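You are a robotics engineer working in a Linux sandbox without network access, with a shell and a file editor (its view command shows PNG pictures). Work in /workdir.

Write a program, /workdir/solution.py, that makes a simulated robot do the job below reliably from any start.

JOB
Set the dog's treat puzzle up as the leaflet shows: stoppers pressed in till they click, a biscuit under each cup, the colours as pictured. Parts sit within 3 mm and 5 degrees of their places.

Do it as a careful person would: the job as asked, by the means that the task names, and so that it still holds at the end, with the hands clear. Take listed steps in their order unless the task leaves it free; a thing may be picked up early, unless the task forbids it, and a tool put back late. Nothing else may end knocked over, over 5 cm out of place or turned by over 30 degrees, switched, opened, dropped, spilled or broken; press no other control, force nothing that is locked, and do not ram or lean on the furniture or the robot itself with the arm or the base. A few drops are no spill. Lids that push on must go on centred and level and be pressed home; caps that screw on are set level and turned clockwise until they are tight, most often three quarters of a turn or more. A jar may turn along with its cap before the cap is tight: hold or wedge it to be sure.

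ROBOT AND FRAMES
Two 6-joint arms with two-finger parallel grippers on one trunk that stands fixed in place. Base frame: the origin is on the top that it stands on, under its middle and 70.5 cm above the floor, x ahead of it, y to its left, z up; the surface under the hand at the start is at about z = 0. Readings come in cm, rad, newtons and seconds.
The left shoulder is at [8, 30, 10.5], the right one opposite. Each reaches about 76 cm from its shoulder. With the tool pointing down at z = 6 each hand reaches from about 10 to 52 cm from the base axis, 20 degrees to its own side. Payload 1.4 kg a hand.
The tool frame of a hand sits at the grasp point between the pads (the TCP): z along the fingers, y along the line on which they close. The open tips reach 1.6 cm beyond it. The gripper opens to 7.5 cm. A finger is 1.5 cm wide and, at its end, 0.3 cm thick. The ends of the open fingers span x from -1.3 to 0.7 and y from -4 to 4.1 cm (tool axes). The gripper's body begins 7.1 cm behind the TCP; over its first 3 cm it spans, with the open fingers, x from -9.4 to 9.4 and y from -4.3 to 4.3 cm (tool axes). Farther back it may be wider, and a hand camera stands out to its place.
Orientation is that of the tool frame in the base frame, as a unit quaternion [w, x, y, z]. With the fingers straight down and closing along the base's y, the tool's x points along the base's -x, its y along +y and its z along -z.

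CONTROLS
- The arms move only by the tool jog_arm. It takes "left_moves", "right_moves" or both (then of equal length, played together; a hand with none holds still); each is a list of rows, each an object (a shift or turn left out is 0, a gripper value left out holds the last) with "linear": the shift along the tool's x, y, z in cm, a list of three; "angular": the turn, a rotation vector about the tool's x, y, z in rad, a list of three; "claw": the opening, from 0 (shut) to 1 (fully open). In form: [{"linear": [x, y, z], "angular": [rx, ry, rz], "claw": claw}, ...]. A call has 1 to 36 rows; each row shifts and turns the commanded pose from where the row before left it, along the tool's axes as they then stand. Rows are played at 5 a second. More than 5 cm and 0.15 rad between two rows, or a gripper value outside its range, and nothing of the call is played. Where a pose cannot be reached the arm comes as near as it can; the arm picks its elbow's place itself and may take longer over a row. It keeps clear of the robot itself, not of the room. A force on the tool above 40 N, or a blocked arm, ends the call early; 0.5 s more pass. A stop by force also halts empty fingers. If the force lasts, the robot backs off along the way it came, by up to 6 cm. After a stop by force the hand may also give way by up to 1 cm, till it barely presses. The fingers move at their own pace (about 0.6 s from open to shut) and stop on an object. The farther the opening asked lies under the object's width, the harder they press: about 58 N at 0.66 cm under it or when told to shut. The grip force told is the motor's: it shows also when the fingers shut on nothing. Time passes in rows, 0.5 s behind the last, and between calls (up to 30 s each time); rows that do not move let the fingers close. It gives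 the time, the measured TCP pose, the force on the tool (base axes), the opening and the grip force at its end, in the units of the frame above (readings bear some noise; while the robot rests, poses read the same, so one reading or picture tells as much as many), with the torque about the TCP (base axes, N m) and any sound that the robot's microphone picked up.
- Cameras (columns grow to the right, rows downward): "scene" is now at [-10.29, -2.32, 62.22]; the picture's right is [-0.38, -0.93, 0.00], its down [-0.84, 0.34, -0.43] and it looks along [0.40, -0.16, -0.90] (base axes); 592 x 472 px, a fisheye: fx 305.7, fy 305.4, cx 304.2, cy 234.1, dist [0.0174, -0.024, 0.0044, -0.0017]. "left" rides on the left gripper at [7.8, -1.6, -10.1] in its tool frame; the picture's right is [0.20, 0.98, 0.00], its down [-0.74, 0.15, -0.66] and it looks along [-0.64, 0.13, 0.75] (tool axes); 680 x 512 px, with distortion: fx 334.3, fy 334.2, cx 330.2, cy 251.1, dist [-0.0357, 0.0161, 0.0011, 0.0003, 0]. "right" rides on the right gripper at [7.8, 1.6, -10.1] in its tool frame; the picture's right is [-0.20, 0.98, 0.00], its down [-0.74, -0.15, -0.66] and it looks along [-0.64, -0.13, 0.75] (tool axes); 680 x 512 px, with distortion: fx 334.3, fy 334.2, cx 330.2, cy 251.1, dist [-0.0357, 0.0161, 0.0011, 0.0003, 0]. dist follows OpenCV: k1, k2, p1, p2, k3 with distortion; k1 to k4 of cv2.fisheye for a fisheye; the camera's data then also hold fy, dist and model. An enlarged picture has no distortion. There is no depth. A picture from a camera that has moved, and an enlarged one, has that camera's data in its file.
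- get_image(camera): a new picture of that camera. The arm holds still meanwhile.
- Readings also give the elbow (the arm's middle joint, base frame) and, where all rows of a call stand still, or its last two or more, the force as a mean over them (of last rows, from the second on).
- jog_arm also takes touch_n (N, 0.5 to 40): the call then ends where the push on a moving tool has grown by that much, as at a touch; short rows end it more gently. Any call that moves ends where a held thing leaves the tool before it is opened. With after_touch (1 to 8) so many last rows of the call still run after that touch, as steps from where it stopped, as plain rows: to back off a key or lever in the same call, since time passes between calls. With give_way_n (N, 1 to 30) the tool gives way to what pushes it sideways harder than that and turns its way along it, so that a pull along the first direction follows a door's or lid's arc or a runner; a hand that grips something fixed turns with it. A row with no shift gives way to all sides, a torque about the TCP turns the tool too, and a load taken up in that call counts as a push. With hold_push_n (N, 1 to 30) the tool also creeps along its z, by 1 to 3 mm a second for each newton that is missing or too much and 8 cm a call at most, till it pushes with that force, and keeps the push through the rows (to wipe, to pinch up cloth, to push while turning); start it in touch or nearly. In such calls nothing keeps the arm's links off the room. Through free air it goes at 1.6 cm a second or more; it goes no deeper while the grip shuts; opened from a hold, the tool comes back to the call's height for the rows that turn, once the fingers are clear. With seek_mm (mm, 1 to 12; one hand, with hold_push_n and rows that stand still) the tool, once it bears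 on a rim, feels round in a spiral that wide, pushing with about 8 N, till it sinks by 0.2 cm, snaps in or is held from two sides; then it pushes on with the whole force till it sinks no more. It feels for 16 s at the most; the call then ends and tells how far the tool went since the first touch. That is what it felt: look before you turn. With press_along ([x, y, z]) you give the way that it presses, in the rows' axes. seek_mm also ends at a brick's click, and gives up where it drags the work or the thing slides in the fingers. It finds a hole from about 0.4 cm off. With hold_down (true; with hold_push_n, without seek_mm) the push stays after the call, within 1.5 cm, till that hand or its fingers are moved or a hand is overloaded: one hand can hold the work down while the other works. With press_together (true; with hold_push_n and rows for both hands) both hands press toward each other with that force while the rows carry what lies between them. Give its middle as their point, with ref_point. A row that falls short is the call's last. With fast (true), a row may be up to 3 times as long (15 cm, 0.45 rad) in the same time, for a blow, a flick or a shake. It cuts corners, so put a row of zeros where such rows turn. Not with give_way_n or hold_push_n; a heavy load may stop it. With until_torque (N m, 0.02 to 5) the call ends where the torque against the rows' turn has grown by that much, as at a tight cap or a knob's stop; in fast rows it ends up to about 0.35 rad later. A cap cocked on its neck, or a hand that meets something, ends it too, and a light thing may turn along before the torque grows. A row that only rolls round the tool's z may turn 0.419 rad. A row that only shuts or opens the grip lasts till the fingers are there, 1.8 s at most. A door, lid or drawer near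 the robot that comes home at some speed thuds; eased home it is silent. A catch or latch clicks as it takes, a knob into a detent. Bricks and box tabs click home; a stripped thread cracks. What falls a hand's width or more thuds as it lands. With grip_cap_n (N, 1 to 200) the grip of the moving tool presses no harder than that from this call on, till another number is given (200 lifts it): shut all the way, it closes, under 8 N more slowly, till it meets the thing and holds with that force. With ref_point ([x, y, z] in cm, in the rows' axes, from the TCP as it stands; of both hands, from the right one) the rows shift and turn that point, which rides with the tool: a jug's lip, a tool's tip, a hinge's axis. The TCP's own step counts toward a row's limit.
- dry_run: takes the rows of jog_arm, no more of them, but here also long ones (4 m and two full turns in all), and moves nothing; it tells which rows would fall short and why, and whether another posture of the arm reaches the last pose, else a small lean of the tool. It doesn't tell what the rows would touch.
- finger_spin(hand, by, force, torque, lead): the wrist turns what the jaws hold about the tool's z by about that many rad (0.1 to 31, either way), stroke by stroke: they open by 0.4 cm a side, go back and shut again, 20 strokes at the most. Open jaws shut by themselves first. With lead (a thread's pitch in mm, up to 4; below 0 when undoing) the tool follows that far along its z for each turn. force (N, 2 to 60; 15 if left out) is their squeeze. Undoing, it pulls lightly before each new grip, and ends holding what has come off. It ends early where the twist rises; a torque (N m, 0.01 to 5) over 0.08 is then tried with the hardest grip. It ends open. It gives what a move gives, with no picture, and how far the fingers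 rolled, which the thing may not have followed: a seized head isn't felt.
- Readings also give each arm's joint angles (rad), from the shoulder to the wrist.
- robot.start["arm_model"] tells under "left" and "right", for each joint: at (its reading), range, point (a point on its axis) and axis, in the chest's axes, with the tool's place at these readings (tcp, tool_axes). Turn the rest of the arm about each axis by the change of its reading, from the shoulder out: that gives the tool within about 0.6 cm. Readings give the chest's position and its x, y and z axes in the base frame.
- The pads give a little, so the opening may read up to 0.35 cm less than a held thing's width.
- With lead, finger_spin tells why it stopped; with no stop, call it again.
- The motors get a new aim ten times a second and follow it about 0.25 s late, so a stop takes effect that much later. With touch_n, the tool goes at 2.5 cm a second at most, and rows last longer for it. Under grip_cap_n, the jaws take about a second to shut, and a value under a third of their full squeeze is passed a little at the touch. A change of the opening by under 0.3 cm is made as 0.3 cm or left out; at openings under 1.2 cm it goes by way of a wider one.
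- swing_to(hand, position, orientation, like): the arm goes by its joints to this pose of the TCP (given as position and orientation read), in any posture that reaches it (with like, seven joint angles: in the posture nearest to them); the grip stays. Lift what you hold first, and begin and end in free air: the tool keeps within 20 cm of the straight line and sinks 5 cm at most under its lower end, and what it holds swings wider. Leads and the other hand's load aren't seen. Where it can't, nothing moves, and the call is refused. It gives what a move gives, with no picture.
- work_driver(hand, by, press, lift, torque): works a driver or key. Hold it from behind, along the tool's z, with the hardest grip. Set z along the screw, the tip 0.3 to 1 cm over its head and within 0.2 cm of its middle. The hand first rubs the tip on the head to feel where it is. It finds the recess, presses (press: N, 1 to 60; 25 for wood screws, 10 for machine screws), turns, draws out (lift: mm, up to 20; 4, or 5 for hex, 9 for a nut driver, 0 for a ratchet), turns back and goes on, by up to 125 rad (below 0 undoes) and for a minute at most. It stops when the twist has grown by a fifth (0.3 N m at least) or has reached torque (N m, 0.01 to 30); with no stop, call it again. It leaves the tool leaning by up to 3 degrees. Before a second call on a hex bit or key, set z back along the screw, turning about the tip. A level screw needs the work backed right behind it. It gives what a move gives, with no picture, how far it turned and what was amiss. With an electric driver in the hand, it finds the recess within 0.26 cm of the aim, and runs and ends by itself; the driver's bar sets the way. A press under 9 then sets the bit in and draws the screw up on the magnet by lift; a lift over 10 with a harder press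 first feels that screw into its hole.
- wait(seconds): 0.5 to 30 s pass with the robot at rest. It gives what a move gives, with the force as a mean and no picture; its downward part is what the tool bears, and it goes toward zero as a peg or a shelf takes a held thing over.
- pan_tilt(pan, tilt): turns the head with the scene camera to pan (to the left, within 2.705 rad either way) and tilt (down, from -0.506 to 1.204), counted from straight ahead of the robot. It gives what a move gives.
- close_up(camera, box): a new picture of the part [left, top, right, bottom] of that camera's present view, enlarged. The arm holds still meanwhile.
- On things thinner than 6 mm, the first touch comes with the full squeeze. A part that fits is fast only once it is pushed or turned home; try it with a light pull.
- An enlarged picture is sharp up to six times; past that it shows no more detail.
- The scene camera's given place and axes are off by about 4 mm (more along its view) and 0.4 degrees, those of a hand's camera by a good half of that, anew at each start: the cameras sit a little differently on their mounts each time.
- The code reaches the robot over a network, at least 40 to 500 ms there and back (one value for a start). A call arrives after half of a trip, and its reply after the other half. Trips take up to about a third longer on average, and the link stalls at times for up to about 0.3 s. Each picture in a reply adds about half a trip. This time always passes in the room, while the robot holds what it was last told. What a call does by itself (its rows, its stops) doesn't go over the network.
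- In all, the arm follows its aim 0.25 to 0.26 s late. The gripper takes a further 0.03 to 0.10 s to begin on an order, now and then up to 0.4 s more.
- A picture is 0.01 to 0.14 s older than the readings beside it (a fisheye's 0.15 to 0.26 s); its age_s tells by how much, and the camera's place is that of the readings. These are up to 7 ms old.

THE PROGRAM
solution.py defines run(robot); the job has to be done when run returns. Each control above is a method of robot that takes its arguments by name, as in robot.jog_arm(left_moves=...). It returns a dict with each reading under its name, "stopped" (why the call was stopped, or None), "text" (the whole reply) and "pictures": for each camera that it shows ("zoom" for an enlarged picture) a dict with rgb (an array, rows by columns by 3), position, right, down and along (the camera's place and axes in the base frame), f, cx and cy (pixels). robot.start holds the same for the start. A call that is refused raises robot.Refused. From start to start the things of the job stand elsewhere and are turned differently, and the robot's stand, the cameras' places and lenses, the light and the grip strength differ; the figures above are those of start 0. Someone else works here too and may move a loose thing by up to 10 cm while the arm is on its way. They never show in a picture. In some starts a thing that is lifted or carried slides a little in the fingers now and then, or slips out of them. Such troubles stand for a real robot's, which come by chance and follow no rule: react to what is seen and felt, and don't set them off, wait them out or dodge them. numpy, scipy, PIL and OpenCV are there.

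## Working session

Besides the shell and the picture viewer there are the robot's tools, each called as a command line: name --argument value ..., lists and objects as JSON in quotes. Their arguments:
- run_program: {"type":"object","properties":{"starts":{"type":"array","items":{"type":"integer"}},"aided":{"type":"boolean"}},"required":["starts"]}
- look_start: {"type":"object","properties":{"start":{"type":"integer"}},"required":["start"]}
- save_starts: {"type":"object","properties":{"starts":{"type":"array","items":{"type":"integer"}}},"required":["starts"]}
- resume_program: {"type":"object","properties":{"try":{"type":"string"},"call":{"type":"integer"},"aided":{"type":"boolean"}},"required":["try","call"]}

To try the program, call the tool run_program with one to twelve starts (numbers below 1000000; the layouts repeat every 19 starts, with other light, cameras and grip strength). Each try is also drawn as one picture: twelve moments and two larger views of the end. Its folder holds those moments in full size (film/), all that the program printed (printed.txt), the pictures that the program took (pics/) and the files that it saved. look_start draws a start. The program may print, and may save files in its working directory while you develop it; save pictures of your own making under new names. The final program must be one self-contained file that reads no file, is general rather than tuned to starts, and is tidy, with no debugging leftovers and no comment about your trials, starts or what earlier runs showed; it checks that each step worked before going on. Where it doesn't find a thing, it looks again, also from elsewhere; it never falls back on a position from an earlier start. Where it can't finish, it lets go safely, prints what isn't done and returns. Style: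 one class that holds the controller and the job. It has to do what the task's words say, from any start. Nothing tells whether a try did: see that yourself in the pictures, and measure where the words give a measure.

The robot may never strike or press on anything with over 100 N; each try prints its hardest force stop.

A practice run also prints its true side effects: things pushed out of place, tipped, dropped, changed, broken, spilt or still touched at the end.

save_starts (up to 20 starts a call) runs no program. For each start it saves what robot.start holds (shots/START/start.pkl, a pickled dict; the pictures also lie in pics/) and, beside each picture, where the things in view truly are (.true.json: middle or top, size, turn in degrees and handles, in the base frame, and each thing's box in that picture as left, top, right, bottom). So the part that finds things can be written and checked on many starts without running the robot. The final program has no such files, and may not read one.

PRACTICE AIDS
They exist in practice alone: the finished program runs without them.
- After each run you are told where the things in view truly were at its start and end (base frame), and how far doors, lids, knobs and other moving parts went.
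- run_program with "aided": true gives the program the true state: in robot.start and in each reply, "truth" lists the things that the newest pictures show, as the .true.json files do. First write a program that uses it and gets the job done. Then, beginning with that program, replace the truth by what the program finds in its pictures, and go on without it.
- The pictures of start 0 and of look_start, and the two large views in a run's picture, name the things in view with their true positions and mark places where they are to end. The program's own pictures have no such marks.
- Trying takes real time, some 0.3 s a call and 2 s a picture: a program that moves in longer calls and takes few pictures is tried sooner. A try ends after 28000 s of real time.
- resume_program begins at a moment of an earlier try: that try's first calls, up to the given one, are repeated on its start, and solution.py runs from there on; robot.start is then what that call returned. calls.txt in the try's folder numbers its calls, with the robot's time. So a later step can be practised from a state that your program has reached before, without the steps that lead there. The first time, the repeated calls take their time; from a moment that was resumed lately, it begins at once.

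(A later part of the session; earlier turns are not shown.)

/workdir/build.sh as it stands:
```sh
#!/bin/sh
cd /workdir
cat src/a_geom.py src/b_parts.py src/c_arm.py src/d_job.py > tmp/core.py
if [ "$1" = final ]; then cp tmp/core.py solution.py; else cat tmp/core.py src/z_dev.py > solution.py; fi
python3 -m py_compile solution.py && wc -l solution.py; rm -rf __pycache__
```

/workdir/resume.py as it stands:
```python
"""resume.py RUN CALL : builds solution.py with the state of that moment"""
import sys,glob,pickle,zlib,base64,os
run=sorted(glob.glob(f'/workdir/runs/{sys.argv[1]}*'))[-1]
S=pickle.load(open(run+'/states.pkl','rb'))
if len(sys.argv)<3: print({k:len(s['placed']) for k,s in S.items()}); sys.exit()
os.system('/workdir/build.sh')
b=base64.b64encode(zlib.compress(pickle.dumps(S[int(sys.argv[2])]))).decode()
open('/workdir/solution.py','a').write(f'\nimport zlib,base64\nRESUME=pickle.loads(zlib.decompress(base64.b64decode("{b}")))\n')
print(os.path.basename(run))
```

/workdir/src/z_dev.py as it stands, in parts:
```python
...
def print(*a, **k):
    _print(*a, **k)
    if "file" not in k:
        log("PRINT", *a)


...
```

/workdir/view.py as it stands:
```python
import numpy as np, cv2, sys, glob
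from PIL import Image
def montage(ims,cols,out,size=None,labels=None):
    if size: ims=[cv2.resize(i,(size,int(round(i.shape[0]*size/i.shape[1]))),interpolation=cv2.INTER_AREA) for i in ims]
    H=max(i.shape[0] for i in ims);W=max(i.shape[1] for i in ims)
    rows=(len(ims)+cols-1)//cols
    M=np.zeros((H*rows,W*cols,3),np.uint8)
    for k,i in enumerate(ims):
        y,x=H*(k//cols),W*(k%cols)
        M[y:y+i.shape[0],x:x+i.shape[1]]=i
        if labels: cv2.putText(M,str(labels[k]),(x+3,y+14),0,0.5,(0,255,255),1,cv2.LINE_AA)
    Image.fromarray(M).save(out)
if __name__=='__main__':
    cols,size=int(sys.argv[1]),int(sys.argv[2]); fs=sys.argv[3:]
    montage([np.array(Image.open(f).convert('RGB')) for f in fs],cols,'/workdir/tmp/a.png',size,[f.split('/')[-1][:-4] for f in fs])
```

View /workdir/tmp/a.png

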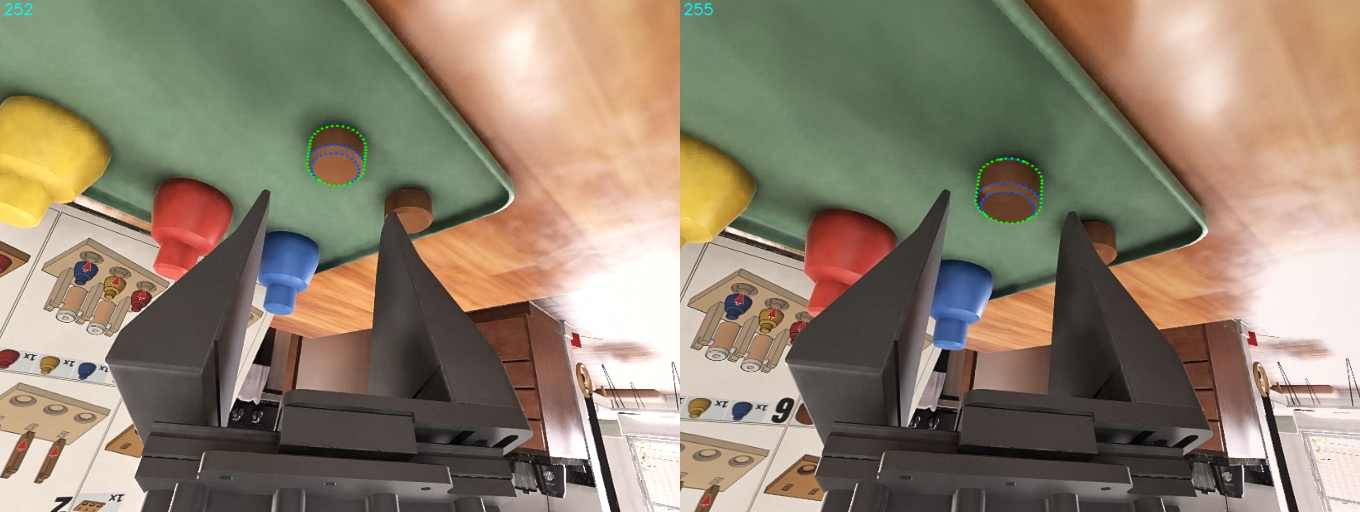

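```bash
cd /workdir && ls runs/022_start3 runs/022_start3/film; cat runs/022_start3/printed.txt; sed -n 250,262p runs/022_start3/calls.txt | cut -c1-300; python3 resume.py 022_start3; for r in 022_start3 022_start4 022_start5; do grep grip_cap runs/$r/log.txt | sed 's/  */ /g' | cut -c1-150; done
```

```text
runs/022_start3:
calls.txt
film
film.png
fits.pkl
log.txt
pics
printed.txt
replies.pkl
solution.py
states.pkl

runs/022_start3/film:
00_0s.png
01_32s.png
02_73s.png
03_109s.png
04_142s.png
05_187s.png
06_228s.png
07_289s.png
08_378s.png
09_476s.png
10_594s.png
11_706s.png
Setback: the upright is not where it was
Setback: the fingers missed the biscuit
Setback: no biscuit is to be seen
Setback: no biscuit is to be seen
Setback: no biscuit is to be seen
 ~~~~~~~~~~~~~~^^^^^^^^^^^^
  File "solution.py", line 1242, in fit_in
    raise RuntimeError(f"the {kind.name} could not be put in its place")
RuntimeError: the biscuit could not be put in its place

calls 348 real 850 s, cpu 122 s
250 504.2 s jog_arm
251 505.6 s jog_arm
252 505.6 s get_image
253 506.7 s jog_arm
254 508.3 s jog_arm
255 508.4 s get_image
256 509.9 s jog_arm
257 512.9 s jog_arm
258 514.2 s jog_arm
259 517.6 s jog_arm
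260 523.9 s jog_arm
261 525.0 s pan_tilt
262 525.0 s close_up
{36: 0, 57: 1, 94: 2, 124: 3, 144: 4, 170: 5, 197: 6, 226: 7, 249: 8, 302: 9}
[45] jog right 3 {'grip_cap_n': 55} t 124.1 P [37.02, -32.67, 10.18] F [-0.4, -0.9, 1.0] gap 1.51 56.0
[79] jog right 3 {'grip_cap_n': 55} t 202.3 P [36.84, -39.94, 10.29] F [0.3, 0.6, 0.3] gap 1.51 55.9
[102] jog right 3 {'grip_cap_n': 55} t 236.5 P [36.85, -47.49, 10.31] F [0.2, -0.6, 1.5] gap 1.51 56.4
[131] jog right 3 {'grip_cap_n': 25} t 275.0 P [26.9, -33.56, 8.19] F [-0.4, -0.1, -0.2] gap 4.12 21.1
[154] jog right 3 {'grip_cap_n': 25} t 318.2 P [26.88, -45.71, 8.13] F [0.5, -0.6, -1.0] gap 4.12 20.7
[180] jog left 3 {'grip_cap_n': 50} t 369.6 P [28.63, 12.31, 2.81] F [-0.5, -0.4, 1.3] gap 4.18 49.7
[210] jog right 3 {'grip_cap_n': 50} t 425.8 P [22.0, 14.29, 2.51] F [0.2, -0.8, 0.9] gap 4.18 48.6
[236] jog left 3 {'grip_cap_n': 5} t 476.2 P [23.63, 22.55, 2.58] F [-0.4, 1.0, 0.4] gap 2.86 6.4
[257] jog left 3 {'grip_cap_n': 5} t 512.9 P [23.95, 28.65, 2.49] F [0.9, -0.2, -0.2] gap 1.85 0.5 heard: crash stopped in row 3 (left hand): the held
[288] jog left 3 {'grip_cap_n': 5} t 579.4 P [24.2, 35.17, 2.63] F [0.8, 0.9, 0.2] gap 2.83 7.9
[47] jog right 3 {'grip_cap_n': 55} t 138.7 P [35.79, -34.65, 10.83] F [0.3, 0.2, 1.2] gap 1.52 56.1
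[82] jog right 3 {'grip_cap_n': 55} t 221.7 P [36.13, -42.19, 10.78] F [0.3, -0.1, 1.2] gap 1.52 55.8
[113] jog right 3 {'grip_cap_n': 55} t 262.2 P [36.33, -49.91, 10.76] F [-0.8, -0.6, -0.6] gap 1.52 56.0
[134] jog right 3 {'grip_cap_n': 25} t 293.6 P [25.87, -35.47, 8.49] F [0.4, 0.2, 0.5] gap 4.12 21.1
[157] jog right 3 {'grip_cap_n': 25} t 335.8 P [26.25, -48.19, 8.55] F [-0.6, 0.8, -0.4] gap 4.12 21.3
[185] jog right 3 {'grip_cap_n': 50} t 380.8 P [30.02, 15.19, 3.29] F [1.2, 1.1, 1.1] gap 4.19 49.7
[208] jog right 3 {'grip_cap_n': 50} t 415.4 P [22.67, 16.73, 3.55] F [-0.9, -0.5, -0.4] gap 4.19 49.6
[234] jog right 3 {'grip_cap_n': 5} t 455.8 P [23.56, 24.66, 3.24] F [0.5, 1.4, -0.1] gap 2.84 6.8
[257] jog left 3 {'grip_cap_n': 5} t 497.4 P [22.81, 30.37, 2.26] F [0.8, -0.1, 1.8] gap 2.84 8.2
[278] jog left 3 {'grip_cap_n': 5} t 534.0 P [21.93, 36.26, 2.09] F [0.7, 0.2, 0.6] gap 2.84 5.9
[296] jog left 3 {'grip_cap_n': 18} t 563.9 P [33.46, 37.04, 5.66] F [0.5, -0.5, -0.1] gap 2.34 16.1
[315] jog left 3 {'grip_cap_n': 18} t 599.2 P [35.45, 21.35, 5.48] F [-0.6, -0.6, -0.2] gap 2.34 14.4
[334] jog left 3 {'grip_cap_n': 18} t 629.5 P [34.43, 29.22, 5.56] F [-0.8, 0.5, -0.5] gap 2.34 15.4
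```

```bash
cd /workdir && cat > solution.py <<'EOF'
def run(robot):
    def show(tag, r):
        print(tag, r["time_s"], r["left_finger_gap"], r["left_gripper_force"], r["left_ft_force"], r.get("heard"), r["stopped"])
    for cap in (2, 3, 4, 5, 6, 7, 8, 9, 10, 11, 12, 13, 14, 16, 18, 20, 25, 30, 40):
        r = robot.jog_arm(left_moves=[{"claw": 0}, {}, {}], grip_cap_n=cap)
        show(cap, r)
        if r["left_finger_gap"] < 2.3:
            print(r["text"])
            break
        show("   ", robot.wait(seconds=0.5))
EOF
```

```text
(no output)
```

resume_program --try "022_start3" --call 256

```text
start 3: the program ran to its end; ended at 513 s after 1 calls; force stops 0; side effects: tp biscuit1 broken; bit~0/1 is still touched; picture: runs/023_start3/film.png
truly, at the start (base frame, cm): puzzle board middle [30.3, -8.6, 1.2], turned -89.0 degrees; puzzle upright middle [36.9, -32.7, 7.6], turned -90.0 degrees; puzzle upright middle [36.9, -40.2, 7.6], turned -90.0 degrees; puzzle upright middle [36.9, -47.7, 7.6], turned -90.0 degrees; treat bottle middle [26.9, -34.0, 4.7], turned -90.0 degrees; treat bottle middle [26.9, -46.4, 4.7], turned -90.0 degrees; dog biscuit middle [24.7, 35.0, 1.3], turned -93.0 degrees; hiding cup middle [35.7, 25.5, 3.3], turned -93.0 degrees; dog biscuit middle [24.4, 28.8, 1.3], turned -93.0 degrees; hiding cup middle [35.3, 17.2, 3.3], turned -93.0 degrees; dog biscuit middle [24.1, 22.6, 1.3], turned -93.0 degrees; hiding cup middle [36.1, 33.8, 3.3], turned -93.0 degrees; bottle stopper middle [22.0, 15.1, 1.4], turned -93.0 degrees; bottle stopper middle [29.1, 12.3, 1.4], turned -93.0 degrees; upright tray middle [31.7, -40.2, 1.0], turned -90.0 degrees; treat tray middle [29.6, 23.3, 0.6], turned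 -93.0 degrees
truly, at the end (base frame, cm): puzzle board middle [30.3, -8.6, 1.2], turned -89.0 degrees; puzzle upright middle [35.2, -0.3, 8.0], turned -89.0 degrees; puzzle upright middle [35.3, -8.6, 8.0], turned -89.0 degrees; puzzle upright middle [35.4, -16.9, 8.0], turned -89.0 degrees; treat bottle middle [35.3, -4.4, 10.8], turned 91.0 degrees; treat bottle middle [35.4, -12.6, 10.8], turned 91.0 degrees; hiding cup middle [35.7, 25.5, 3.3], turned -93.0 degrees; dog biscuit middle [730.0, 1000.0, -6069.6], turned -93.0 degrees; hiding cup middle [35.3, 17.2, 3.3], turned -93.0 degrees; dog biscuit middle [25.3, -17.0, 2.4], turned -168.0 degrees; hiding cup middle [36.1, 33.8, 3.3], turned -93.0 degrees; bottle stopper middle [35.4, -12.6, 15.3], turned -91.0 degrees; bottle stopper middle [35.3, -4.4, 15.3], turned -137.0 degrees; treat tray middle [29.6, 23.3, 0.6], turned -93.0 degrees; coffee mill middle [29.0, -72.0, 8.3], turned -90.0 degrees; coffee mill drawer middle [26.8, -72.0, 3.2], slid to 0.0 (shut 0.0, open 7.5)
truly, parts that move: coffee mill drawer slides from 0 (shut) to 75 (open) mm: 0 at the start, 0 to 0 on the way, 0 at the end
2 512.9 1.85 0.1 [0.4, 0.5, 0.0] crash stopped in row 3 (left hand): the held thing left the tool; the commanded pose is now the measured one
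time_s: 512.9
left_position: [23.96, 28.67, 2.51]
left_orientation: [0.194, -0.246, 0.948, 0.051]
left_ft_force: [0.4, 0.5, 0.0]
left_mean force: [-0.1, -0.21, 0.18]
left_moment: [-0.03, -0.01, 0.04]
left_finger_gap: 1.85
left_gripper_force: 0.1
left_joint angles: [0.161, -0.494, 0.0, 2.595, 0.719, 1.817, 0.628]
left_elbow: [-4.4, 31.7, 33.78]
right_position: [14.76, -51.29, 21.91]
right_orientation: [0.17, 0.568, 0.799, -0.103]
right_ft_force: [0.2, 0.1, 0.1]
right_mean force: [0.26, -0.18, 0.16]
right_moment: [-0.01, 0.0, 0.03]
right_finger_gap: 5.08
right_gripper_force: 0.0
right_joint angles: [-1.197, -0.286, 0.0, 1.693, 1.335, 1.557, 0.042]
right_elbow: [3.99, -24.88, 35.82]
left joints allow a turn about the tool's z of: [0.349, -1.396]
chest position: [0.01, -0.01, 10.51]
chest axes: [[1.0, 0.0, 0.0], [0.0, 1.0, 0.0], [0.0, 0.0, 1.0]]
head pan, tilt: [-0.276, 0.991]
heard: crash
stopped in row 3 (left hand): the held thing left the tool; the commanded pose is now the measured one
```

```bash
cd /workdir && cat > solution.py <<'EOF'
def run(robot):
    def show(tag, r):
        print(tag, r["time_s"], r["left_position"], r["left_finger_gap"], r["left_gripper_force"], r["left_ft_force"], r.get("heard"), r["stopped"])
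    robot.get_image(camera="left")
    for gap in (4.2, 3.7, 3.3):
        r = robot.jog_arm(left_moves=[{"claw": gap / 7.5}, {}, {}], grip_cap_n=4)
        show(gap, r)
    robot.get_image(camera="left")
    for cap in (4, 5, 6, 7, 8, 9, 10, 11, 12, 13, 14, 16, 18, 20, 25, 30, 40):
        r = robot.jog_arm(left_moves=[{"claw": 0}, {}, {}], grip_cap_n=cap)
        show(cap, r)
        if r["left_finger_gap"] < 2.6 or r.get("heard"):
            break
        show("   ", robot.wait(seconds=0.5))
    robot.get_image(camera="left")
EOF
```

```text
(no output)
```

resume_program --try "022_start3" --call 256

```text
start 3: the program ran to its end; ended at 517 s after 7 calls; force stops 0; side effects: tp biscuit1 broken; bit~0/1 is still touched; picture: runs/024_start3/film.png
truly, at the start (base frame, cm): puzzle board middle [30.3, -8.6, 1.2], turned -89.0 degrees; puzzle upright middle [36.9, -32.7, 7.6], turned -90.0 degrees; puzzle upright middle [36.9, -40.2, 7.6], turned -90.0 degrees; puzzle upright middle [36.9, -47.7, 7.6], turned -90.0 degrees; treat bottle middle [26.9, -34.0, 4.7], turned -90.0 degrees; treat bottle middle [26.9, -46.4, 4.7], turned -90.0 degrees; dog biscuit middle [24.7, 35.0, 1.3], turned -93.0 degrees; hiding cup middle [35.7, 25.5, 3.3], turned -93.0 degrees; dog biscuit middle [24.4, 28.8, 1.3], turned -93.0 degrees; hiding cup middle [35.3, 17.2, 3.3], turned -93.0 degrees; dog biscuit middle [24.1, 22.6, 1.3], turned -93.0 degrees; hiding cup middle [36.1, 33.8, 3.3], turned -93.0 degrees; bottle stopper middle [22.0, 15.1, 1.4], turned -93.0 degrees; bottle stopper middle [29.1, 12.3, 1.4], turned -93.0 degrees; upright tray middle [31.7, -40.2, 1.0], turned -90.0 degrees; treat tray middle [29.6, 23.3, 0.6], turned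 -93.0 degrees
truly, at the end (base frame, cm): puzzle board middle [30.3, -8.6, 1.2], turned -89.0 degrees; puzzle upright middle [35.2, -0.3, 8.0], turned -89.0 degrees; puzzle upright middle [35.3, -8.6, 8.0], turned -89.0 degrees; puzzle upright middle [35.4, -16.9, 8.0], turned -89.0 degrees; treat bottle middle [35.3, -4.4, 10.8], turned 91.0 degrees; treat bottle middle [35.4, -12.6, 10.8], turned 91.0 degrees; dog biscuit middle [24.7, 35.0, 1.3], turned -93.0 degrees; hiding cup middle [35.7, 25.5, 3.3], turned -93.0 degrees; dog biscuit middle [730.0, 1000.0, -6069.6], turned -93.0 degrees; hiding cup middle [35.3, 17.2, 3.3], turned -93.0 degrees; dog biscuit middle [25.3, -17.0, 2.4], turned -168.0 degrees; hiding cup middle [36.1, 33.7, 3.3], turned -93.0 degrees; bottle stopper middle [35.4, -12.6, 15.3], turned -91.0 degrees; bottle stopper middle [35.3, -4.4, 15.3], turned -137.0 degrees; treat tray middle [29.6, 23.3, 0.6], turned -93.0 degrees; coffee mill middle [29.0, -72.0, 8.3], turned -90.0 degrees
4.2 511.4 [23.91, 28.75, 2.51] 4.16 0.0 [-0.2, -0.2, 1.1] None None
3.7 512.7 [23.9, 28.7, 2.5] 3.55 0.0 [0.0, 0.4, 0.0] None None
3.3 513.9 [23.91, 28.71, 2.5] 3.15 0.1 [-0.2, -0.1, -0.3] None None
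4 516.5 [24.08, 28.59, 2.55] 0.92 27.5 [1.2, -0.6, 0.2] crash stopped in row 3 (left hand): the held thing left the tool; the commanded pose is now the measured one
```

```bash
cd /workdir && ls runs/024_start3/pics; python3 -c "
from view import montage
from PIL import Image
import numpy as np,glob
fs=sorted(glob.glob('runs/024_start3/pics/*left.png'))
print(fs)
montage([np.array(Image.open(f).convert('RGB'))[100:330,200:480] for f in fs[-3:]],3,'tmp/a.png',560,list(range(3)))
"
```

```text
295_left.json
295_left.png
299_left.json
299_left.png
301_left.json
301_left.png
['runs/024_start3/pics/295_left.png', 'runs/024_start3/pics/299_left.png', 'runs/024_start3/pics/301_left.png']
```

View /workdir/tmp/a.png

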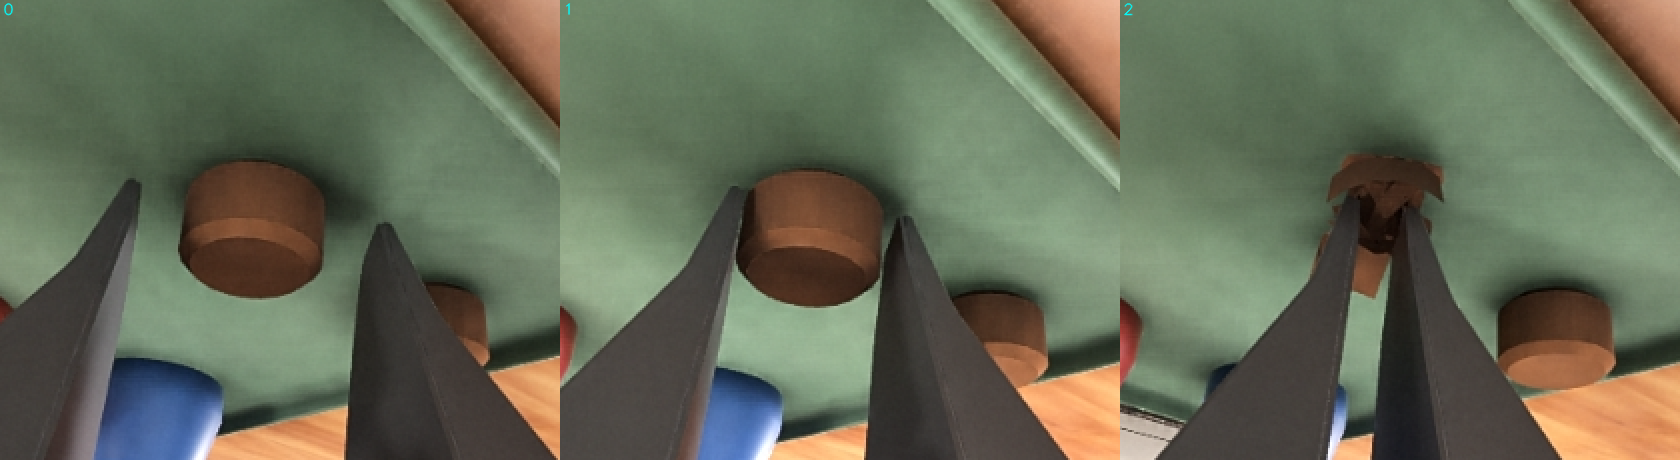

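```bash
cd /workdir && cat > solution.py <<'EOF'
def run(robot):
    def show(tag, r):
        print(tag, r["time_s"], r["left_finger_gap"], r["left_gripper_force"], r.get("heard"), r["stopped"])
    for cap in (5, 6, 7, 8, 9, 10, 11, 12, 13, 14, 16, 18, 20, 22, 25, 28, 32, 36, 40, 45, 50, 60):
        r = robot.jog_arm(left_moves=[{"claw": 0}, {}, {}], grip_cap_n=cap)
        show(cap, r)
        if r["left_finger_gap"] < 2.5 or r.get("heard"):
            break
        show("   ", robot.wait(seconds=0.5))
EOF
```

```text
(no output)
```

resume_program --try "022_start3" --call 235

```text
start 3: the program ran to its end; ended at 509 s after 31 calls; force stops 0; side effects: tp biscuit2 broken; bit~0/3 is still touched; picture: runs/025_start3/film.png
truly, at the start (base frame, cm): puzzle board middle [30.3, -8.6, 1.2], turned -89.0 degrees; puzzle upright middle [36.9, -32.7, 7.6], turned -90.0 degrees; puzzle upright middle [36.9, -40.2, 7.6], turned -90.0 degrees; puzzle upright middle [36.9, -47.7, 7.6], turned -90.0 degrees; treat bottle middle [26.9, -34.0, 4.7], turned -90.0 degrees; treat bottle middle [26.9, -46.4, 4.7], turned -90.0 degrees; dog biscuit middle [24.7, 35.0, 1.3], turned -93.0 degrees; hiding cup middle [35.7, 25.5, 3.3], turned -93.0 degrees; dog biscuit middle [24.4, 28.8, 1.3], turned -93.0 degrees; hiding cup middle [35.3, 17.2, 3.3], turned -93.0 degrees; dog biscuit middle [24.1, 22.6, 1.3], turned -93.0 degrees; hiding cup middle [36.1, 33.8, 3.3], turned -93.0 degrees; bottle stopper middle [22.0, 15.1, 1.4], turned -93.0 degrees; bottle stopper middle [29.1, 12.3, 1.4], turned -93.0 degrees; upright tray middle [31.7, -40.2, 1.0], turned -90.0 degrees; treat tray middle [29.6, 23.3, 0.6], turned -93.0 degrees
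truly, at the end (base frame, cm): puzzle board middle [30.3, -8.6, 1.2], turned -89.0 degrees; puzzle upright middle [35.2, -0.3, 8.0], turned -89.0 degrees; puzzle upright middle [35.3, -8.6, 8.0], turned -89.0 degrees; puzzle upright middle [35.4, -16.9, 8.0], turned -89.0 degrees; treat bottle middle [35.3, -4.4, 10.8], turned 91.0 degrees; treat bottle middle [35.4, -12.6, 10.8], turned 91.0 degrees; dog biscuit middle [24.7, 35.0, 1.3], turned -93.0 degrees; hiding cup middle [35.7, 25.5, 3.3], turned -93.0 degrees; dog biscuit middle [24.4, 28.8, 1.3], turned -93.0 degrees; hiding cup middle [35.3, 17.2, 3.3], turned -93.0 degrees; dog biscuit middle [830.0, 1000.0, -6069.6], turned -93.0 degrees; hiding cup middle [36.1, 33.8, 3.3], turned -93.0 degrees; bottle stopper middle [35.4, -12.6, 15.3], turned -91.0 degrees; bottle stopper middle [35.3, -4.4, 15.3], turned -137.0 degrees; treat tray middle [29.6, 23.3, 0.6], turned -93.0 degrees; coffee mill middle [29.0, -72.0, 8.3], turned -90.0 degrees
truly, parts that move: coffee mill drawer slides from 0 (shut) to 75 (open) mm: 0 at the start, 0 to 0 on the way, 0 at the end
5 475.5 2.86 5.3 None None
    476.6 2.86 5.3 None None
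6 477.7 2.86 5.1 None None
    478.8 2.86 5.5 None None
7 480.0 2.86 5.4 None None
    481.0 2.86 5.0 None None
8 482.2 2.86 6.1 None None
    483.3 2.86 4.9 None None
9 484.4 2.83 10.3 None None
    485.5 2.83 10.0 None None
10 486.7 2.83 9.4 None None
    487.8 2.83 10.1 None None
11 488.9 2.83 10.5 None None
    490.0 2.83 10.5 None None
12 491.2 2.83 9.9 None None
    492.2 2.83 10.1 None None
13 493.4 2.83 10.1 None None
    494.5 2.83 9.8 None None
14 495.6 2.83 10.1 None None
    496.7 2.83 10.2 None None
16 497.9 2.83 16.0 None None
    499.0 2.81 15.6 None None
18 500.1 2.81 15.9 None None
    501.2 2.81 16.4 None None
20 502.4 2.81 16.2 None None
    503.5 2.83 16.0 None None
22 504.6 2.81 21.7 None None
    505.7 2.81 22.0 None None
25 506.9 2.81 21.7 None None
    507.9 2.81 21.8 None None
28 508.7 1.7 22.3 crash stopped in row 2 (left hand): the held thing left the tool; the commanded pose is now the measured one
```

```bash
cd /workdir && cat > solution.py <<'EOF'
def run(robot):
    def show(tag, r):
        print(tag, r["time_s"], r["left_finger_gap"], r["left_gripper_force"], r.get("heard"), r["stopped"])
    for gap in (3.1, 3.0, 2.95, 2.9, 2.85, 2.8, 2.75, 2.7, 2.65, 2.6, 2.5, 2.4, 2.3, 2.0, 1.5):
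        r = robot.jog_arm(left_moves=[{"claw": gap / 7.5}, {}, {}], grip_cap_n=5)
        show(gap, r)
        if r["left_finger_gap"] < 2.5 or r.get("heard"):
            break
        show("     open", robot.jog_arm(left_moves=[{"claw": 4 / 7.5}, {}, {}]))
EOF
```

```text
(no output)
```

resume_program --try "022_start3" --call 256

```text
start 3: the program ran to its end; ended at 533 s after 15 calls; force stops 0; side effects: tp biscuit1 broken; picture: runs/026_start3/film.png
truly, at the start (base frame, cm): puzzle board middle [30.3, -8.6, 1.2], turned -89.0 degrees; puzzle upright middle [36.9, -32.7, 7.6], turned -90.0 degrees; puzzle upright middle [36.9, -40.2, 7.6], turned -90.0 degrees; puzzle upright middle [36.9, -47.7, 7.6], turned -90.0 degrees; treat bottle middle [26.9, -34.0, 4.7], turned -90.0 degrees; treat bottle middle [26.9, -46.4, 4.7], turned -90.0 degrees; dog biscuit middle [24.7, 35.0, 1.3], turned -93.0 degrees; hiding cup middle [35.7, 25.5, 3.3], turned -93.0 degrees; dog biscuit middle [24.4, 28.8, 1.3], turned -93.0 degrees; hiding cup middle [35.3, 17.2, 3.3], turned -93.0 degrees; dog biscuit middle [24.1, 22.6, 1.3], turned -93.0 degrees; hiding cup middle [36.1, 33.8, 3.3], turned -93.0 degrees; bottle stopper middle [22.0, 15.1, 1.4], turned -93.0 degrees; bottle stopper middle [29.1, 12.3, 1.4], turned -93.0 degrees; upright tray middle [31.7, -40.2, 1.0], turned -90.0 degrees; treat tray middle [29.6, 23.3, 0.6], turned -93.0 degrees
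truly, at the end (base frame, cm): puzzle board middle [30.3, -8.6, 1.2], turned -89.0 degrees; puzzle upright middle [35.2, -0.3, 8.0], turned -89.0 degrees; puzzle upright middle [35.3, -8.6, 8.0], turned -89.0 degrees; puzzle upright middle [35.4, -16.9, 8.0], turned -89.0 degrees; treat bottle middle [35.3, -4.4, 10.8], turned 91.0 degrees; treat bottle middle [35.4, -12.6, 10.8], turned 91.0 degrees; dog biscuit middle [24.7, 35.0, 1.3], turned -93.0 degrees; hiding cup middle [35.7, 25.5, 3.3], turned -93.0 degrees; dog biscuit middle [730.0, 1000.0, -6069.6], turned -93.0 degrees; hiding cup middle [35.3, 17.2, 3.3], turned -93.0 degrees; dog biscuit middle [25.3, -17.0, 2.4], turned -168.0 degrees; hiding cup middle [36.1, 33.8, 3.3], turned -93.0 degrees; bottle stopper middle [35.4, -12.6, 15.3], turned -91.0 degrees; bottle stopper middle [35.3, -4.4, 15.3], turned -137.0 degrees; treat tray middle [29.6, 23.3, 0.6], turned -93.0 degrees; coffee mill middle [29.0, -72.0, 8.3], turned -90.0 degrees
3.1 512.0 2.94 0.0 None None
     open 513.4 3.95 0.0 None None
3.0 515.0 2.94 0.0 None None
     open 516.4 3.95 0.2 None None
2.95 518.0 2.94 0.0 None None
     open 519.5 3.95 0.0 None None
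2.9 521.1 2.94 0.1 None None
     open 522.5 3.95 0.1 None None
2.85 524.1 2.86 5.4 None None
     open 525.5 3.95 0.1 None None
2.8 527.2 2.86 5.3 None None
     open 528.6 3.95 0.0 None None
2.75 530.2 2.86 5.8 None None
     open 531.6 3.95 0.1 None None
2.7 533.4 2.73 0.2 crash stopped in row 3 (left hand): the held thing left the tool; the commanded pose is now the measured one
```

```bash
cd /workdir && cat > solution.py <<'EOF'
def run(robot):
    def show(tag, r):
        print(tag, r["time_s"], r["left_finger_gap"], r["left_gripper_force"], r.get("heard"), r["stopped"])
    show("open", robot.jog_arm(left_moves=[{"claw": 4 / 7.5}, {}, {}], grip_cap_n=200))
    for gap in (3.3, 3.2, 3.1, 3.05, 3.0, 2.95, 2.9, 2.87, 2.84, 2.81, 2.78, 2.75, 2.72, 2.69, 2.66, 2.63, 2.6, 2.5, 2.4, 2.3, 2.0, 1.5):
        r = robot.jog_arm(left_moves=[{"claw": gap / 7.5}, {}, {}])
        show(gap, r)
        if r["left_finger_gap"] < 2.5 or r.get("heard"):
            break
        robot.jog_arm(left_moves=[{"claw": 4 / 7.5}, {}, {}])
EOF
```

```text
(no output)
```

resume_program --try "022_start3" --call 256

```text
start 3: the program ran to its end; ended at 542 s after 20 calls; force stops 0; side effects: tp biscuit1 broken; picture: runs/027_start3/film.png
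truly, at the start (base frame, cm): puzzle board middle [30.3, -8.6, 1.2], turned -89.0 degrees; puzzle upright middle [36.9, -32.7, 7.6], turned -90.0 degrees; puzzle upright middle [36.9, -40.2, 7.6], turned -90.0 degrees; puzzle upright middle [36.9, -47.7, 7.6], turned -90.0 degrees; treat bottle middle [26.9, -34.0, 4.7], turned -90.0 degrees; treat bottle middle [26.9, -46.4, 4.7], turned -90.0 degrees; dog biscuit middle [24.7, 35.0, 1.3], turned -93.0 degrees; hiding cup middle [35.7, 25.5, 3.3], turned -93.0 degrees; dog biscuit middle [24.4, 28.8, 1.3], turned -93.0 degrees; hiding cup middle [35.3, 17.2, 3.3], turned -93.0 degrees; dog biscuit middle [24.1, 22.6, 1.3], turned -93.0 degrees; hiding cup middle [36.1, 33.8, 3.3], turned -93.0 degrees; bottle stopper middle [22.0, 15.1, 1.4], turned -93.0 degrees; bottle stopper middle [29.1, 12.3, 1.4], turned -93.0 degrees; upright tray middle [31.7, -40.2, 1.0], turned -90.0 degrees; treat tray middle [29.6, 23.3, 0.6], turned -93.0 degrees
truly, at the end (base frame, cm): puzzle board middle [30.3, -8.6, 1.2], turned -89.0 degrees; puzzle upright middle [35.2, -0.3, 8.0], turned -89.0 degrees; puzzle upright middle [35.3, -8.6, 8.0], turned -89.0 degrees; puzzle upright middle [35.4, -16.9, 8.0], turned -89.0 degrees; treat bottle middle [35.3, -4.4, 10.8], turned 91.0 degrees; treat bottle middle [35.4, -12.6, 10.8], turned 91.0 degrees; dog biscuit middle [24.7, 35.0, 1.3], turned -93.0 degrees; hiding cup middle [35.7, 25.5, 3.3], turned -93.0 degrees; dog biscuit middle [730.0, 1000.0, -6069.6], turned -93.0 degrees; hiding cup middle [35.3, 17.2, 3.3], turned -93.0 degrees; dog biscuit middle [25.3, -17.0, 2.4], turned -168.0 degrees; hiding cup middle [36.1, 33.8, 3.3], turned -93.0 degrees; bottle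 stopper middle [35.4, -12.6, 15.3], turned -91.0 degrees; bottle stopper middle [35.3, -4.4, 15.3], turned -137.0 degrees; treat tray middle [29.6, 23.3, 0.6], turned -93.0 degrees; coffee mill middle [29.0, -72.0, 8.3], turned -90.0 degrees
open 511.2 3.95 0.0 None None
3.3 512.6 3.25 0.0 None None
3.2 515.2 3.15 0.0 None None
3.1 517.9 3.04 0.0 None None
3.05 520.9 3.04 0.1 None None
3.0 523.5 2.94 0.0 None None
2.95 526.4 2.94 0.0 None None
2.9 529.2 2.88 1.3 None None
2.87 536.5 2.9 0.5 None None
2.84 539.5 2.81 13.3 None None
2.81 542.0 2.83 0.0 crash stopped in row 2 (left hand): the held thing left the tool; the commanded pose is now the measured one
```

```bash
cd /workdir && cat > solution.py <<'EOF'
def run(robot):
    def show(tag, r):
        print(tag, r["time_s"], r["left_finger_gap"], r["left_gripper_force"], r.get("heard"), r["stopped"])
    show("open", robot.jog_arm(left_moves=[{"claw": 4 / 7.5}, {}, {}], grip_cap_n=5))
    show("2.8", robot.jog_arm(left_moves=[{"claw": 2.8 / 7.5}, {}, {}], grip_cap_n=5))
    for cap in (5, 7, 9, 11, 13, 16, 18, 20, 22, 25, 28, 32, 36, 40, 45, 50, 60):
        r = robot.jog_arm(left_moves=[{"claw": 0}, {}, {}], grip_cap_n=cap)
        show(cap, r)
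        if r["left_finger_gap"] < 2.5 or r.get("heard"):
            break
EOF
```

```text
(no output)
```

resume_program --try "022_start3" --call 256

```text
start 3: the program ran to its end; ended at 515 s after 3 calls; force stops 0; side effects: tp biscuit1 broken; bit~0/0 is still touched; bit~0/1 is still touched; picture: runs/028_start3/film.png
truly, at the start (base frame, cm): puzzle board middle [30.3, -8.6, 1.2], turned -89.0 degrees; puzzle upright middle [36.9, -32.7, 7.6], turned -90.0 degrees; puzzle upright middle [36.9, -40.2, 7.6], turned -90.0 degrees; puzzle upright middle [36.9, -47.7, 7.6], turned -90.0 degrees; treat bottle middle [26.9, -34.0, 4.7], turned -90.0 degrees; treat bottle middle [26.9, -46.4, 4.7], turned -90.0 degrees; dog biscuit middle [24.7, 35.0, 1.3], turned -93.0 degrees; hiding cup middle [35.7, 25.5, 3.3], turned -93.0 degrees; dog biscuit middle [24.4, 28.8, 1.3], turned -93.0 degrees; hiding cup middle [35.3, 17.2, 3.3], turned -93.0 degrees; dog biscuit middle [24.1, 22.6, 1.3], turned -93.0 degrees; hiding cup middle [36.1, 33.8, 3.3], turned -93.0 degrees; bottle stopper middle [22.0, 15.1, 1.4], turned -93.0 degrees; bottle stopper middle [29.1, 12.3, 1.4], turned -93.0 degrees; upright tray middle [31.7, -40.2, 1.0], turned -90.0 degrees; treat tray middle [29.6, 23.3, 0.6], turned -93.0 degrees
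truly, at the end (base frame, cm): puzzle board middle [30.3, -8.6, 1.2], turned -89.0 degrees; puzzle upright middle [35.2, -0.3, 8.0], turned -89.0 degrees; puzzle upright middle [35.3, -8.6, 8.0], turned -89.0 degrees; puzzle upright middle [35.4, -16.9, 8.0], turned -89.0 degrees; treat bottle middle [35.3, -4.4, 10.8], turned 91.0 degrees; treat bottle middle [35.4, -12.6, 10.8], turned 91.0 degrees; dog biscuit middle [24.7, 35.0, 1.3], turned -93.0 degrees; hiding cup middle [35.7, 25.5, 3.3], turned -93.0 degrees; dog biscuit middle [730.0, 1000.0, -6069.6], turned -93.0 degrees; hiding cup middle [35.3, 17.2, 3.3], turned -93.0 degrees; dog biscuit middle [25.3, -17.0, 2.4], turned -168.0 degrees; hiding cup middle [36.1, 33.8, 3.3], turned -93.0 degrees; bottle stopper middle [35.4, -12.6, 15.3], turned -91.0 degrees; bottle stopper middle [35.3, -4.4, 15.3], turned -137.0 degrees; treat tray middle [29.6, 23.3, 0.6], turned -93.0 degrees; coffee mill middle [29.0, -72.0, 8.3], turned -90.0 degrees
open 511.4 3.84 0.0 None None
2.8 513.0 2.83 0.0 crash stopped in row 3 (left hand): the held thing left the tool; the commanded pose is now the measured one
5 515.4 0.92 24.6 None None
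```

```bash
cd /workdir && cat > solution.py <<'EOF'
def run(robot):
    def show(tag, r):
        print(tag, r["time_s"], r["left_finger_gap"], r["left_gripper_force"], r.get("heard"), r["stopped"])
    show("open", robot.jog_arm(left_moves=[{"claw": 4 / 7.5}, {}, {}], grip_cap_n=200))
    show("2.9", robot.jog_arm(left_moves=[{"claw": 2.9 / 7.5}, {}, {}]))
    for cap in (4, 5, 7, 9, 11, 13, 16, 18, 20, 22, 25, 28, 32, 36, 40, 45, 50, 60):
        r = robot.jog_arm(left_moves=[{"claw": 0}, {}, {}], grip_cap_n=cap)
        show(cap, r)
        if r["left_finger_gap"] < 2.5 or r.get("heard"):
            break
EOF
```

```text
(no output)
```

resume_program --try "022_start3" --call 256

```text
start 3: the program ran to its end; ended at 514 s after 3 calls; force stops 0; side effects: tp biscuit1 broken; bit~0/0 is still touched; bit~0/1 is still touched; picture: runs/029_start3/film.png
truly, at the start (base frame, cm): puzzle board middle [30.3, -8.6, 1.2], turned -89.0 degrees; puzzle upright middle [36.9, -32.7, 7.6], turned -90.0 degrees; puzzle upright middle [36.9, -40.2, 7.6], turned -90.0 degrees; puzzle upright middle [36.9, -47.7, 7.6], turned -90.0 degrees; treat bottle middle [26.9, -34.0, 4.7], turned -90.0 degrees; treat bottle middle [26.9, -46.4, 4.7], turned -90.0 degrees; dog biscuit middle [24.7, 35.0, 1.3], turned -93.0 degrees; hiding cup middle [35.7, 25.5, 3.3], turned -93.0 degrees; dog biscuit middle [24.4, 28.8, 1.3], turned -93.0 degrees; hiding cup middle [35.3, 17.2, 3.3], turned -93.0 degrees; dog biscuit middle [24.1, 22.6, 1.3], turned -93.0 degrees; hiding cup middle [36.1, 33.8, 3.3], turned -93.0 degrees; bottle stopper middle [22.0, 15.1, 1.4], turned -93.0 degrees; bottle stopper middle [29.1, 12.3, 1.4], turned -93.0 degrees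; upright tray middle [31.7, -40.2, 1.0], turned -90.0 degrees; treat tray middle [29.6, 23.3, 0.6], turned -93.0 degrees
truly, at the end (base frame, cm): puzzle board middle [30.3, -8.6, 1.2], turned -89.0 degrees; puzzle upright middle [35.2, -0.3, 8.0], turned -89.0 degrees; puzzle upright middle [35.3, -8.6, 8.0], turned -89.0 degrees; puzzle upright middle [35.4, -16.9, 8.0], turned -89.0 degrees; treat bottle middle [35.3, -4.4, 10.8], turned 91.0 degrees; treat bottle middle [35.4, -12.6, 10.8], turned 91.0 degrees; dog biscuit middle [24.7, 35.0, 1.3], turned -93.0 degrees; hiding cup middle [35.7, 25.5, 3.3], turned -93.0 degrees; dog biscuit middle [730.0, 1000.0, -6069.6], turned -93.0 degrees; hiding cup middle [35.3, 17.2, 3.3], turned -93.0 degrees; dog biscuit middle [25.3, -17.0, 2.4], turned -168.0 degrees; hiding cup middle [36.1, 33.8, 3.3], turned -93.0 degrees; bottle stopper middle [35.4, -12.6, 15.3], turned -91.0 degrees; bottle stopper middle [35.3, -4.4, 15.3], turned -137.0 degrees; treat tray middle [29.6, 23.3, 0.6], turned -93.0 degrees; coffee mill middle [29.0, -72.0, 8.3], turned -90.0 degrees
open 511.2 3.95 0.0 None None
2.9 512.6 2.88 1.5 None None
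4 514.3 0.92 26.0 crash None
```

```bash
cd /workdir && cat > solution.py <<'EOF'
def run(robot):
    def go(gap, cap):
        return robot.jog_arm(left_moves=[{"claw": gap / 7.5}, {}, {}], grip_cap_n=cap)
    for first, last, cap in ((3.1, 2.8, 5), (3.1, 2.8, 200), (3.2, 2.8, 200), (3.1, 2.8, 10), (3.0, 2.7, 5), (3.0, 2.7, 10), (3.0, 2.7, 200), (2.9, 2.6, 5)):
        out = []
        for _ in range(6):
            go(3.8, 200)
            a = go(first, 200)
            r = go(last, cap)
            out.append((a["left_finger_gap"], r["left_finger_gap"], r["left_gripper_force"]))
            if r.get("heard"):
                print(first, last, cap, out, "CRASH")
                return
        print(first, last, cap, out)
EOF
```

```text
(no output)
```

resume_program --try "022_start3" --call 256

```text
start 3: the program ran to its end; ended at 529 s after 15 calls; force stops 0; side effects: tp biscuit1 broken; picture: runs/030_start3/film.png
truly, at the start (base frame, cm): puzzle board middle [30.3, -8.6, 1.2], turned -89.0 degrees; puzzle upright middle [36.9, -32.7, 7.6], turned -90.0 degrees; puzzle upright middle [36.9, -40.2, 7.6], turned -90.0 degrees; puzzle upright middle [36.9, -47.7, 7.6], turned -90.0 degrees; treat bottle middle [26.9, -34.0, 4.7], turned -90.0 degrees; treat bottle middle [26.9, -46.4, 4.7], turned -90.0 degrees; dog biscuit middle [24.7, 35.0, 1.3], turned -93.0 degrees; hiding cup middle [35.7, 25.5, 3.3], turned -93.0 degrees; dog biscuit middle [24.4, 28.8, 1.3], turned -93.0 degrees; hiding cup middle [35.3, 17.2, 3.3], turned -93.0 degrees; dog biscuit middle [24.1, 22.6, 1.3], turned -93.0 degrees; hiding cup middle [36.1, 33.8, 3.3], turned -93.0 degrees; bottle stopper middle [22.0, 15.1, 1.4], turned -93.0 degrees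; bottle stopper middle [29.1, 12.3, 1.4], turned -93.0 degrees; upright tray middle [31.7, -40.2, 1.0], turned -90.0 degrees; treat tray middle [29.6, 23.3, 0.6], turned -93.0 degrees
truly, at the end (base frame, cm): puzzle board middle [30.3, -8.6, 1.2], turned -89.0 degrees; puzzle upright middle [35.2, -0.3, 8.0], turned -89.0 degrees; puzzle upright middle [35.3, -8.6, 8.0], turned -89.0 degrees; puzzle upright middle [35.4, -16.9, 8.0], turned -89.0 degrees; treat bottle middle [35.3, -4.4, 10.8], turned 91.0 degrees; treat bottle middle [35.4, -12.6, 10.8], turned 91.0 degrees; dog biscuit middle [24.7, 35.0, 1.3], turned -93.0 degrees; hiding cup middle [35.7, 25.5, 3.3], turned -93.0 degrees; dog biscuit middle [730.0, 1000.0, -6069.6], turned -93.0 degrees; hiding cup middle [35.3, 17.2, 3.3], turned -93.0 degrees; dog biscuit middle [25.3, -17.0, 2.4], turned -168.0 degrees; hiding cup middle [36.1, 33.8, 3.3], turned -93.0 degrees; bottle stopper middle [35.4, -12.6, 15.3], turned -91.0 degrees; bottle stopper middle [35.3, -4.4, 15.3], turned -137.0 degrees; treat tray middle [29.6, 23.3, 0.6], turned -93.0 degrees; coffee mill middle [29.0, -72.0, 8.3], turned -90.0 degrees
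3.1 2.8 5 [(3.04, 2.86, 5.6), (3.04, 2.83, 10.2), (3.13, 2.86, 6.0), (3.04, 2.83, 10.4), (3.13, 2.83, 0.1)] CRASH
```

```bash
cd /workdir && cat > solution.py <<'EOF'
def run(robot):
    def go(gap, cap):
        return robot.jog_arm(left_moves=[{"claw": gap / 7.5}, {}, {}], grip_cap_n=cap)
    for first in (4.9, 4.0, 3.9, 3.8, 3.7, 3.6, 3.5, 3.4, 3.3, 3.2, 3.1, 3.0, 2.9) * 2:
        go(4.5, 200)
        a = go(first, 200)
        r = go(0, 5)
        print(first, a["left_finger_gap"], a["left_gripper_force"], "->", r["left_finger_gap"], r["left_gripper_force"], round(r["time_s"] - a["time_s"], 1), r.get("heard"))
        if r.get("heard"):
            return
EOF
```

```text
(no output)
```

resume_program --try "022_start3" --call 235

```text
start 3: the program ran to its end; ended at 593 s after 78 calls; force stops 0; side effects: tp biscuit2 is still touched; picture: runs/031_start3/film.png
truly, at the start (base frame, cm): puzzle board middle [30.3, -8.6, 1.2], turned -89.0 degrees; puzzle upright middle [36.9, -32.7, 7.6], turned -90.0 degrees; puzzle upright middle [36.9, -40.2, 7.6], turned -90.0 degrees; puzzle upright middle [36.9, -47.7, 7.6], turned -90.0 degrees; treat bottle middle [26.9, -34.0, 4.7], turned -90.0 degrees; treat bottle middle [26.9, -46.4, 4.7], turned -90.0 degrees; dog biscuit middle [24.7, 35.0, 1.3], turned -93.0 degrees; hiding cup middle [35.7, 25.5, 3.3], turned -93.0 degrees; dog biscuit middle [24.4, 28.8, 1.3], turned -93.0 degrees; hiding cup middle [35.3, 17.2, 3.3], turned -93.0 degrees; dog biscuit middle [24.1, 22.6, 1.3], turned -93.0 degrees; hiding cup middle [36.1, 33.8, 3.3], turned -93.0 degrees; bottle stopper middle [22.0, 15.1, 1.4], turned -93.0 degrees; bottle stopper middle [29.1, 12.3, 1.4], turned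 -93.0 degrees; upright tray middle [31.7, -40.2, 1.0], turned -90.0 degrees; treat tray middle [29.6, 23.3, 0.6], turned -93.0 degrees
truly, at the end (base frame, cm): puzzle board middle [30.3, -8.6, 1.2], turned -89.0 degrees; puzzle upright middle [35.2, -0.3, 8.0], turned -89.0 degrees; puzzle upright middle [35.3, -8.6, 8.0], turned -89.0 degrees; puzzle upright middle [35.4, -16.9, 8.0], turned -89.0 degrees; treat bottle middle [35.3, -4.4, 10.8], turned 91.0 degrees; treat bottle middle [35.4, -12.6, 10.8], turned 91.0 degrees; dog biscuit middle [24.7, 35.0, 1.3], turned -93.0 degrees; hiding cup middle [35.7, 25.5, 3.3], turned -93.0 degrees; dog biscuit middle [24.4, 28.8, 1.3], turned -93.0 degrees; hiding cup middle [35.3, 17.2, 3.3], turned -93.0 degrees; dog biscuit middle [24.2, 22.7, 1.3], turned -93.0 degrees; hiding cup middle [36.1, 33.8, 3.3], turned -93.0 degrees; bottle stopper middle [35.4, -12.6, 15.3], turned -91.0 degrees; bottle stopper middle [35.3, -4.4, 15.3], turned -137.0 degrees; treat tray middle [29.6, 23.3, 0.6], turned -93.0 degrees; coffee mill middle [29.0, -72.0, 8.3], turned -90.0 degrees
4.9 4.87 0.0 -> 2.83 9.2 2.5 None
4.0 4.03 0.1 -> 2.86 6.1 2.0 None
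3.9 3.84 0.0 -> 2.86 6.7 2.0 None
3.8 3.84 0.1 -> 2.86 6.9 2.0 None
3.7 3.65 0.2 -> 2.86 6.1 2.3 None
3.6 3.55 0.2 -> 2.86 6.8 2.3 None
3.5 3.44 0.1 -> 2.86 5.9 1.6 None
3.4 3.36 0.2 -> 2.86 4.4 1.4 None
3.3 3.25 0.0 -> 2.86 6.9 1.6 None
3.2 3.25 0.1 -> 2.86 6.5 1.7 None
3.1 3.04 0.0 -> 2.86 5.9 1.4 None
3.0 2.96 0.1 -> 2.86 6.9 1.4 None
2.9 2.94 0.1 -> 2.86 7.2 1.8 None
4.9 4.85 0.1 -> 2.86 5.9 2.6 None
4.0 3.95 0.1 -> 2.86 5.6 1.8 None
3.9 3.86 0.1 -> 2.86 6.5 1.9 None
3.8 3.84 0.1 -> 2.86 6.8 2.0 None
3.7 3.65 0.2 -> 2.86 5.9 1.6 None
3.6 3.57 0.0 -> 2.86 6.6 1.8 None
3.5 3.55 0.0 -> 2.86 6.7 2.3 None
3.4 3.36 0.0 -> 2.86 6.0 2.1 None
3.3 3.25 0.0 -> 2.86 6.6 1.6 None
3.2 3.25 0.0 -> 2.86 6.8 2.0 None
3.1 3.04 0.1 -> 2.86 6.1 1.9 None
3.0 2.94 0.0 -> 2.86 6.7 1.9 None
2.9 2.94 0.1 -> 2.86 6.3 1.8 None
```

```bash
cd /workdir && cat > solution.py <<'EOF'
def run(robot):
    def show(tag, r):
        print(tag, r["time_s"], r["left_position"], r["left_finger_gap"], r["left_gripper_force"], r.get("heard"), r["stopped"])
    show("open", robot.jog_arm(left_moves=[{"claw": 4 / 7.5}, {}, {}], grip_cap_n=200))
    show("2.9", robot.jog_arm(left_moves=[{"claw": 2.9 / 7.5}, {}, {}]))
    robot.close_up(camera="left", box=[260, 130, 420, 250])
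    show("up", robot.jog_arm(left_moves=[{"linear": [0, 0, -0.5]}] * 4))
    robot.close_up(camera="left", box=[260, 130, 420, 250])
    for cap in (4, 5, 7, 9, 11, 13, 16, 18, 20, 22, 25, 28, 32, 36, 40, 45, 50, 60):
        r = robot.jog_arm(left_moves=[{"claw": 0}, {}, {}], grip_cap_n=cap)
        show(cap, r)
        if r["left_finger_gap"] < 2.5 or r.get("heard"):
            break
EOF
```

```text
(no output)
```

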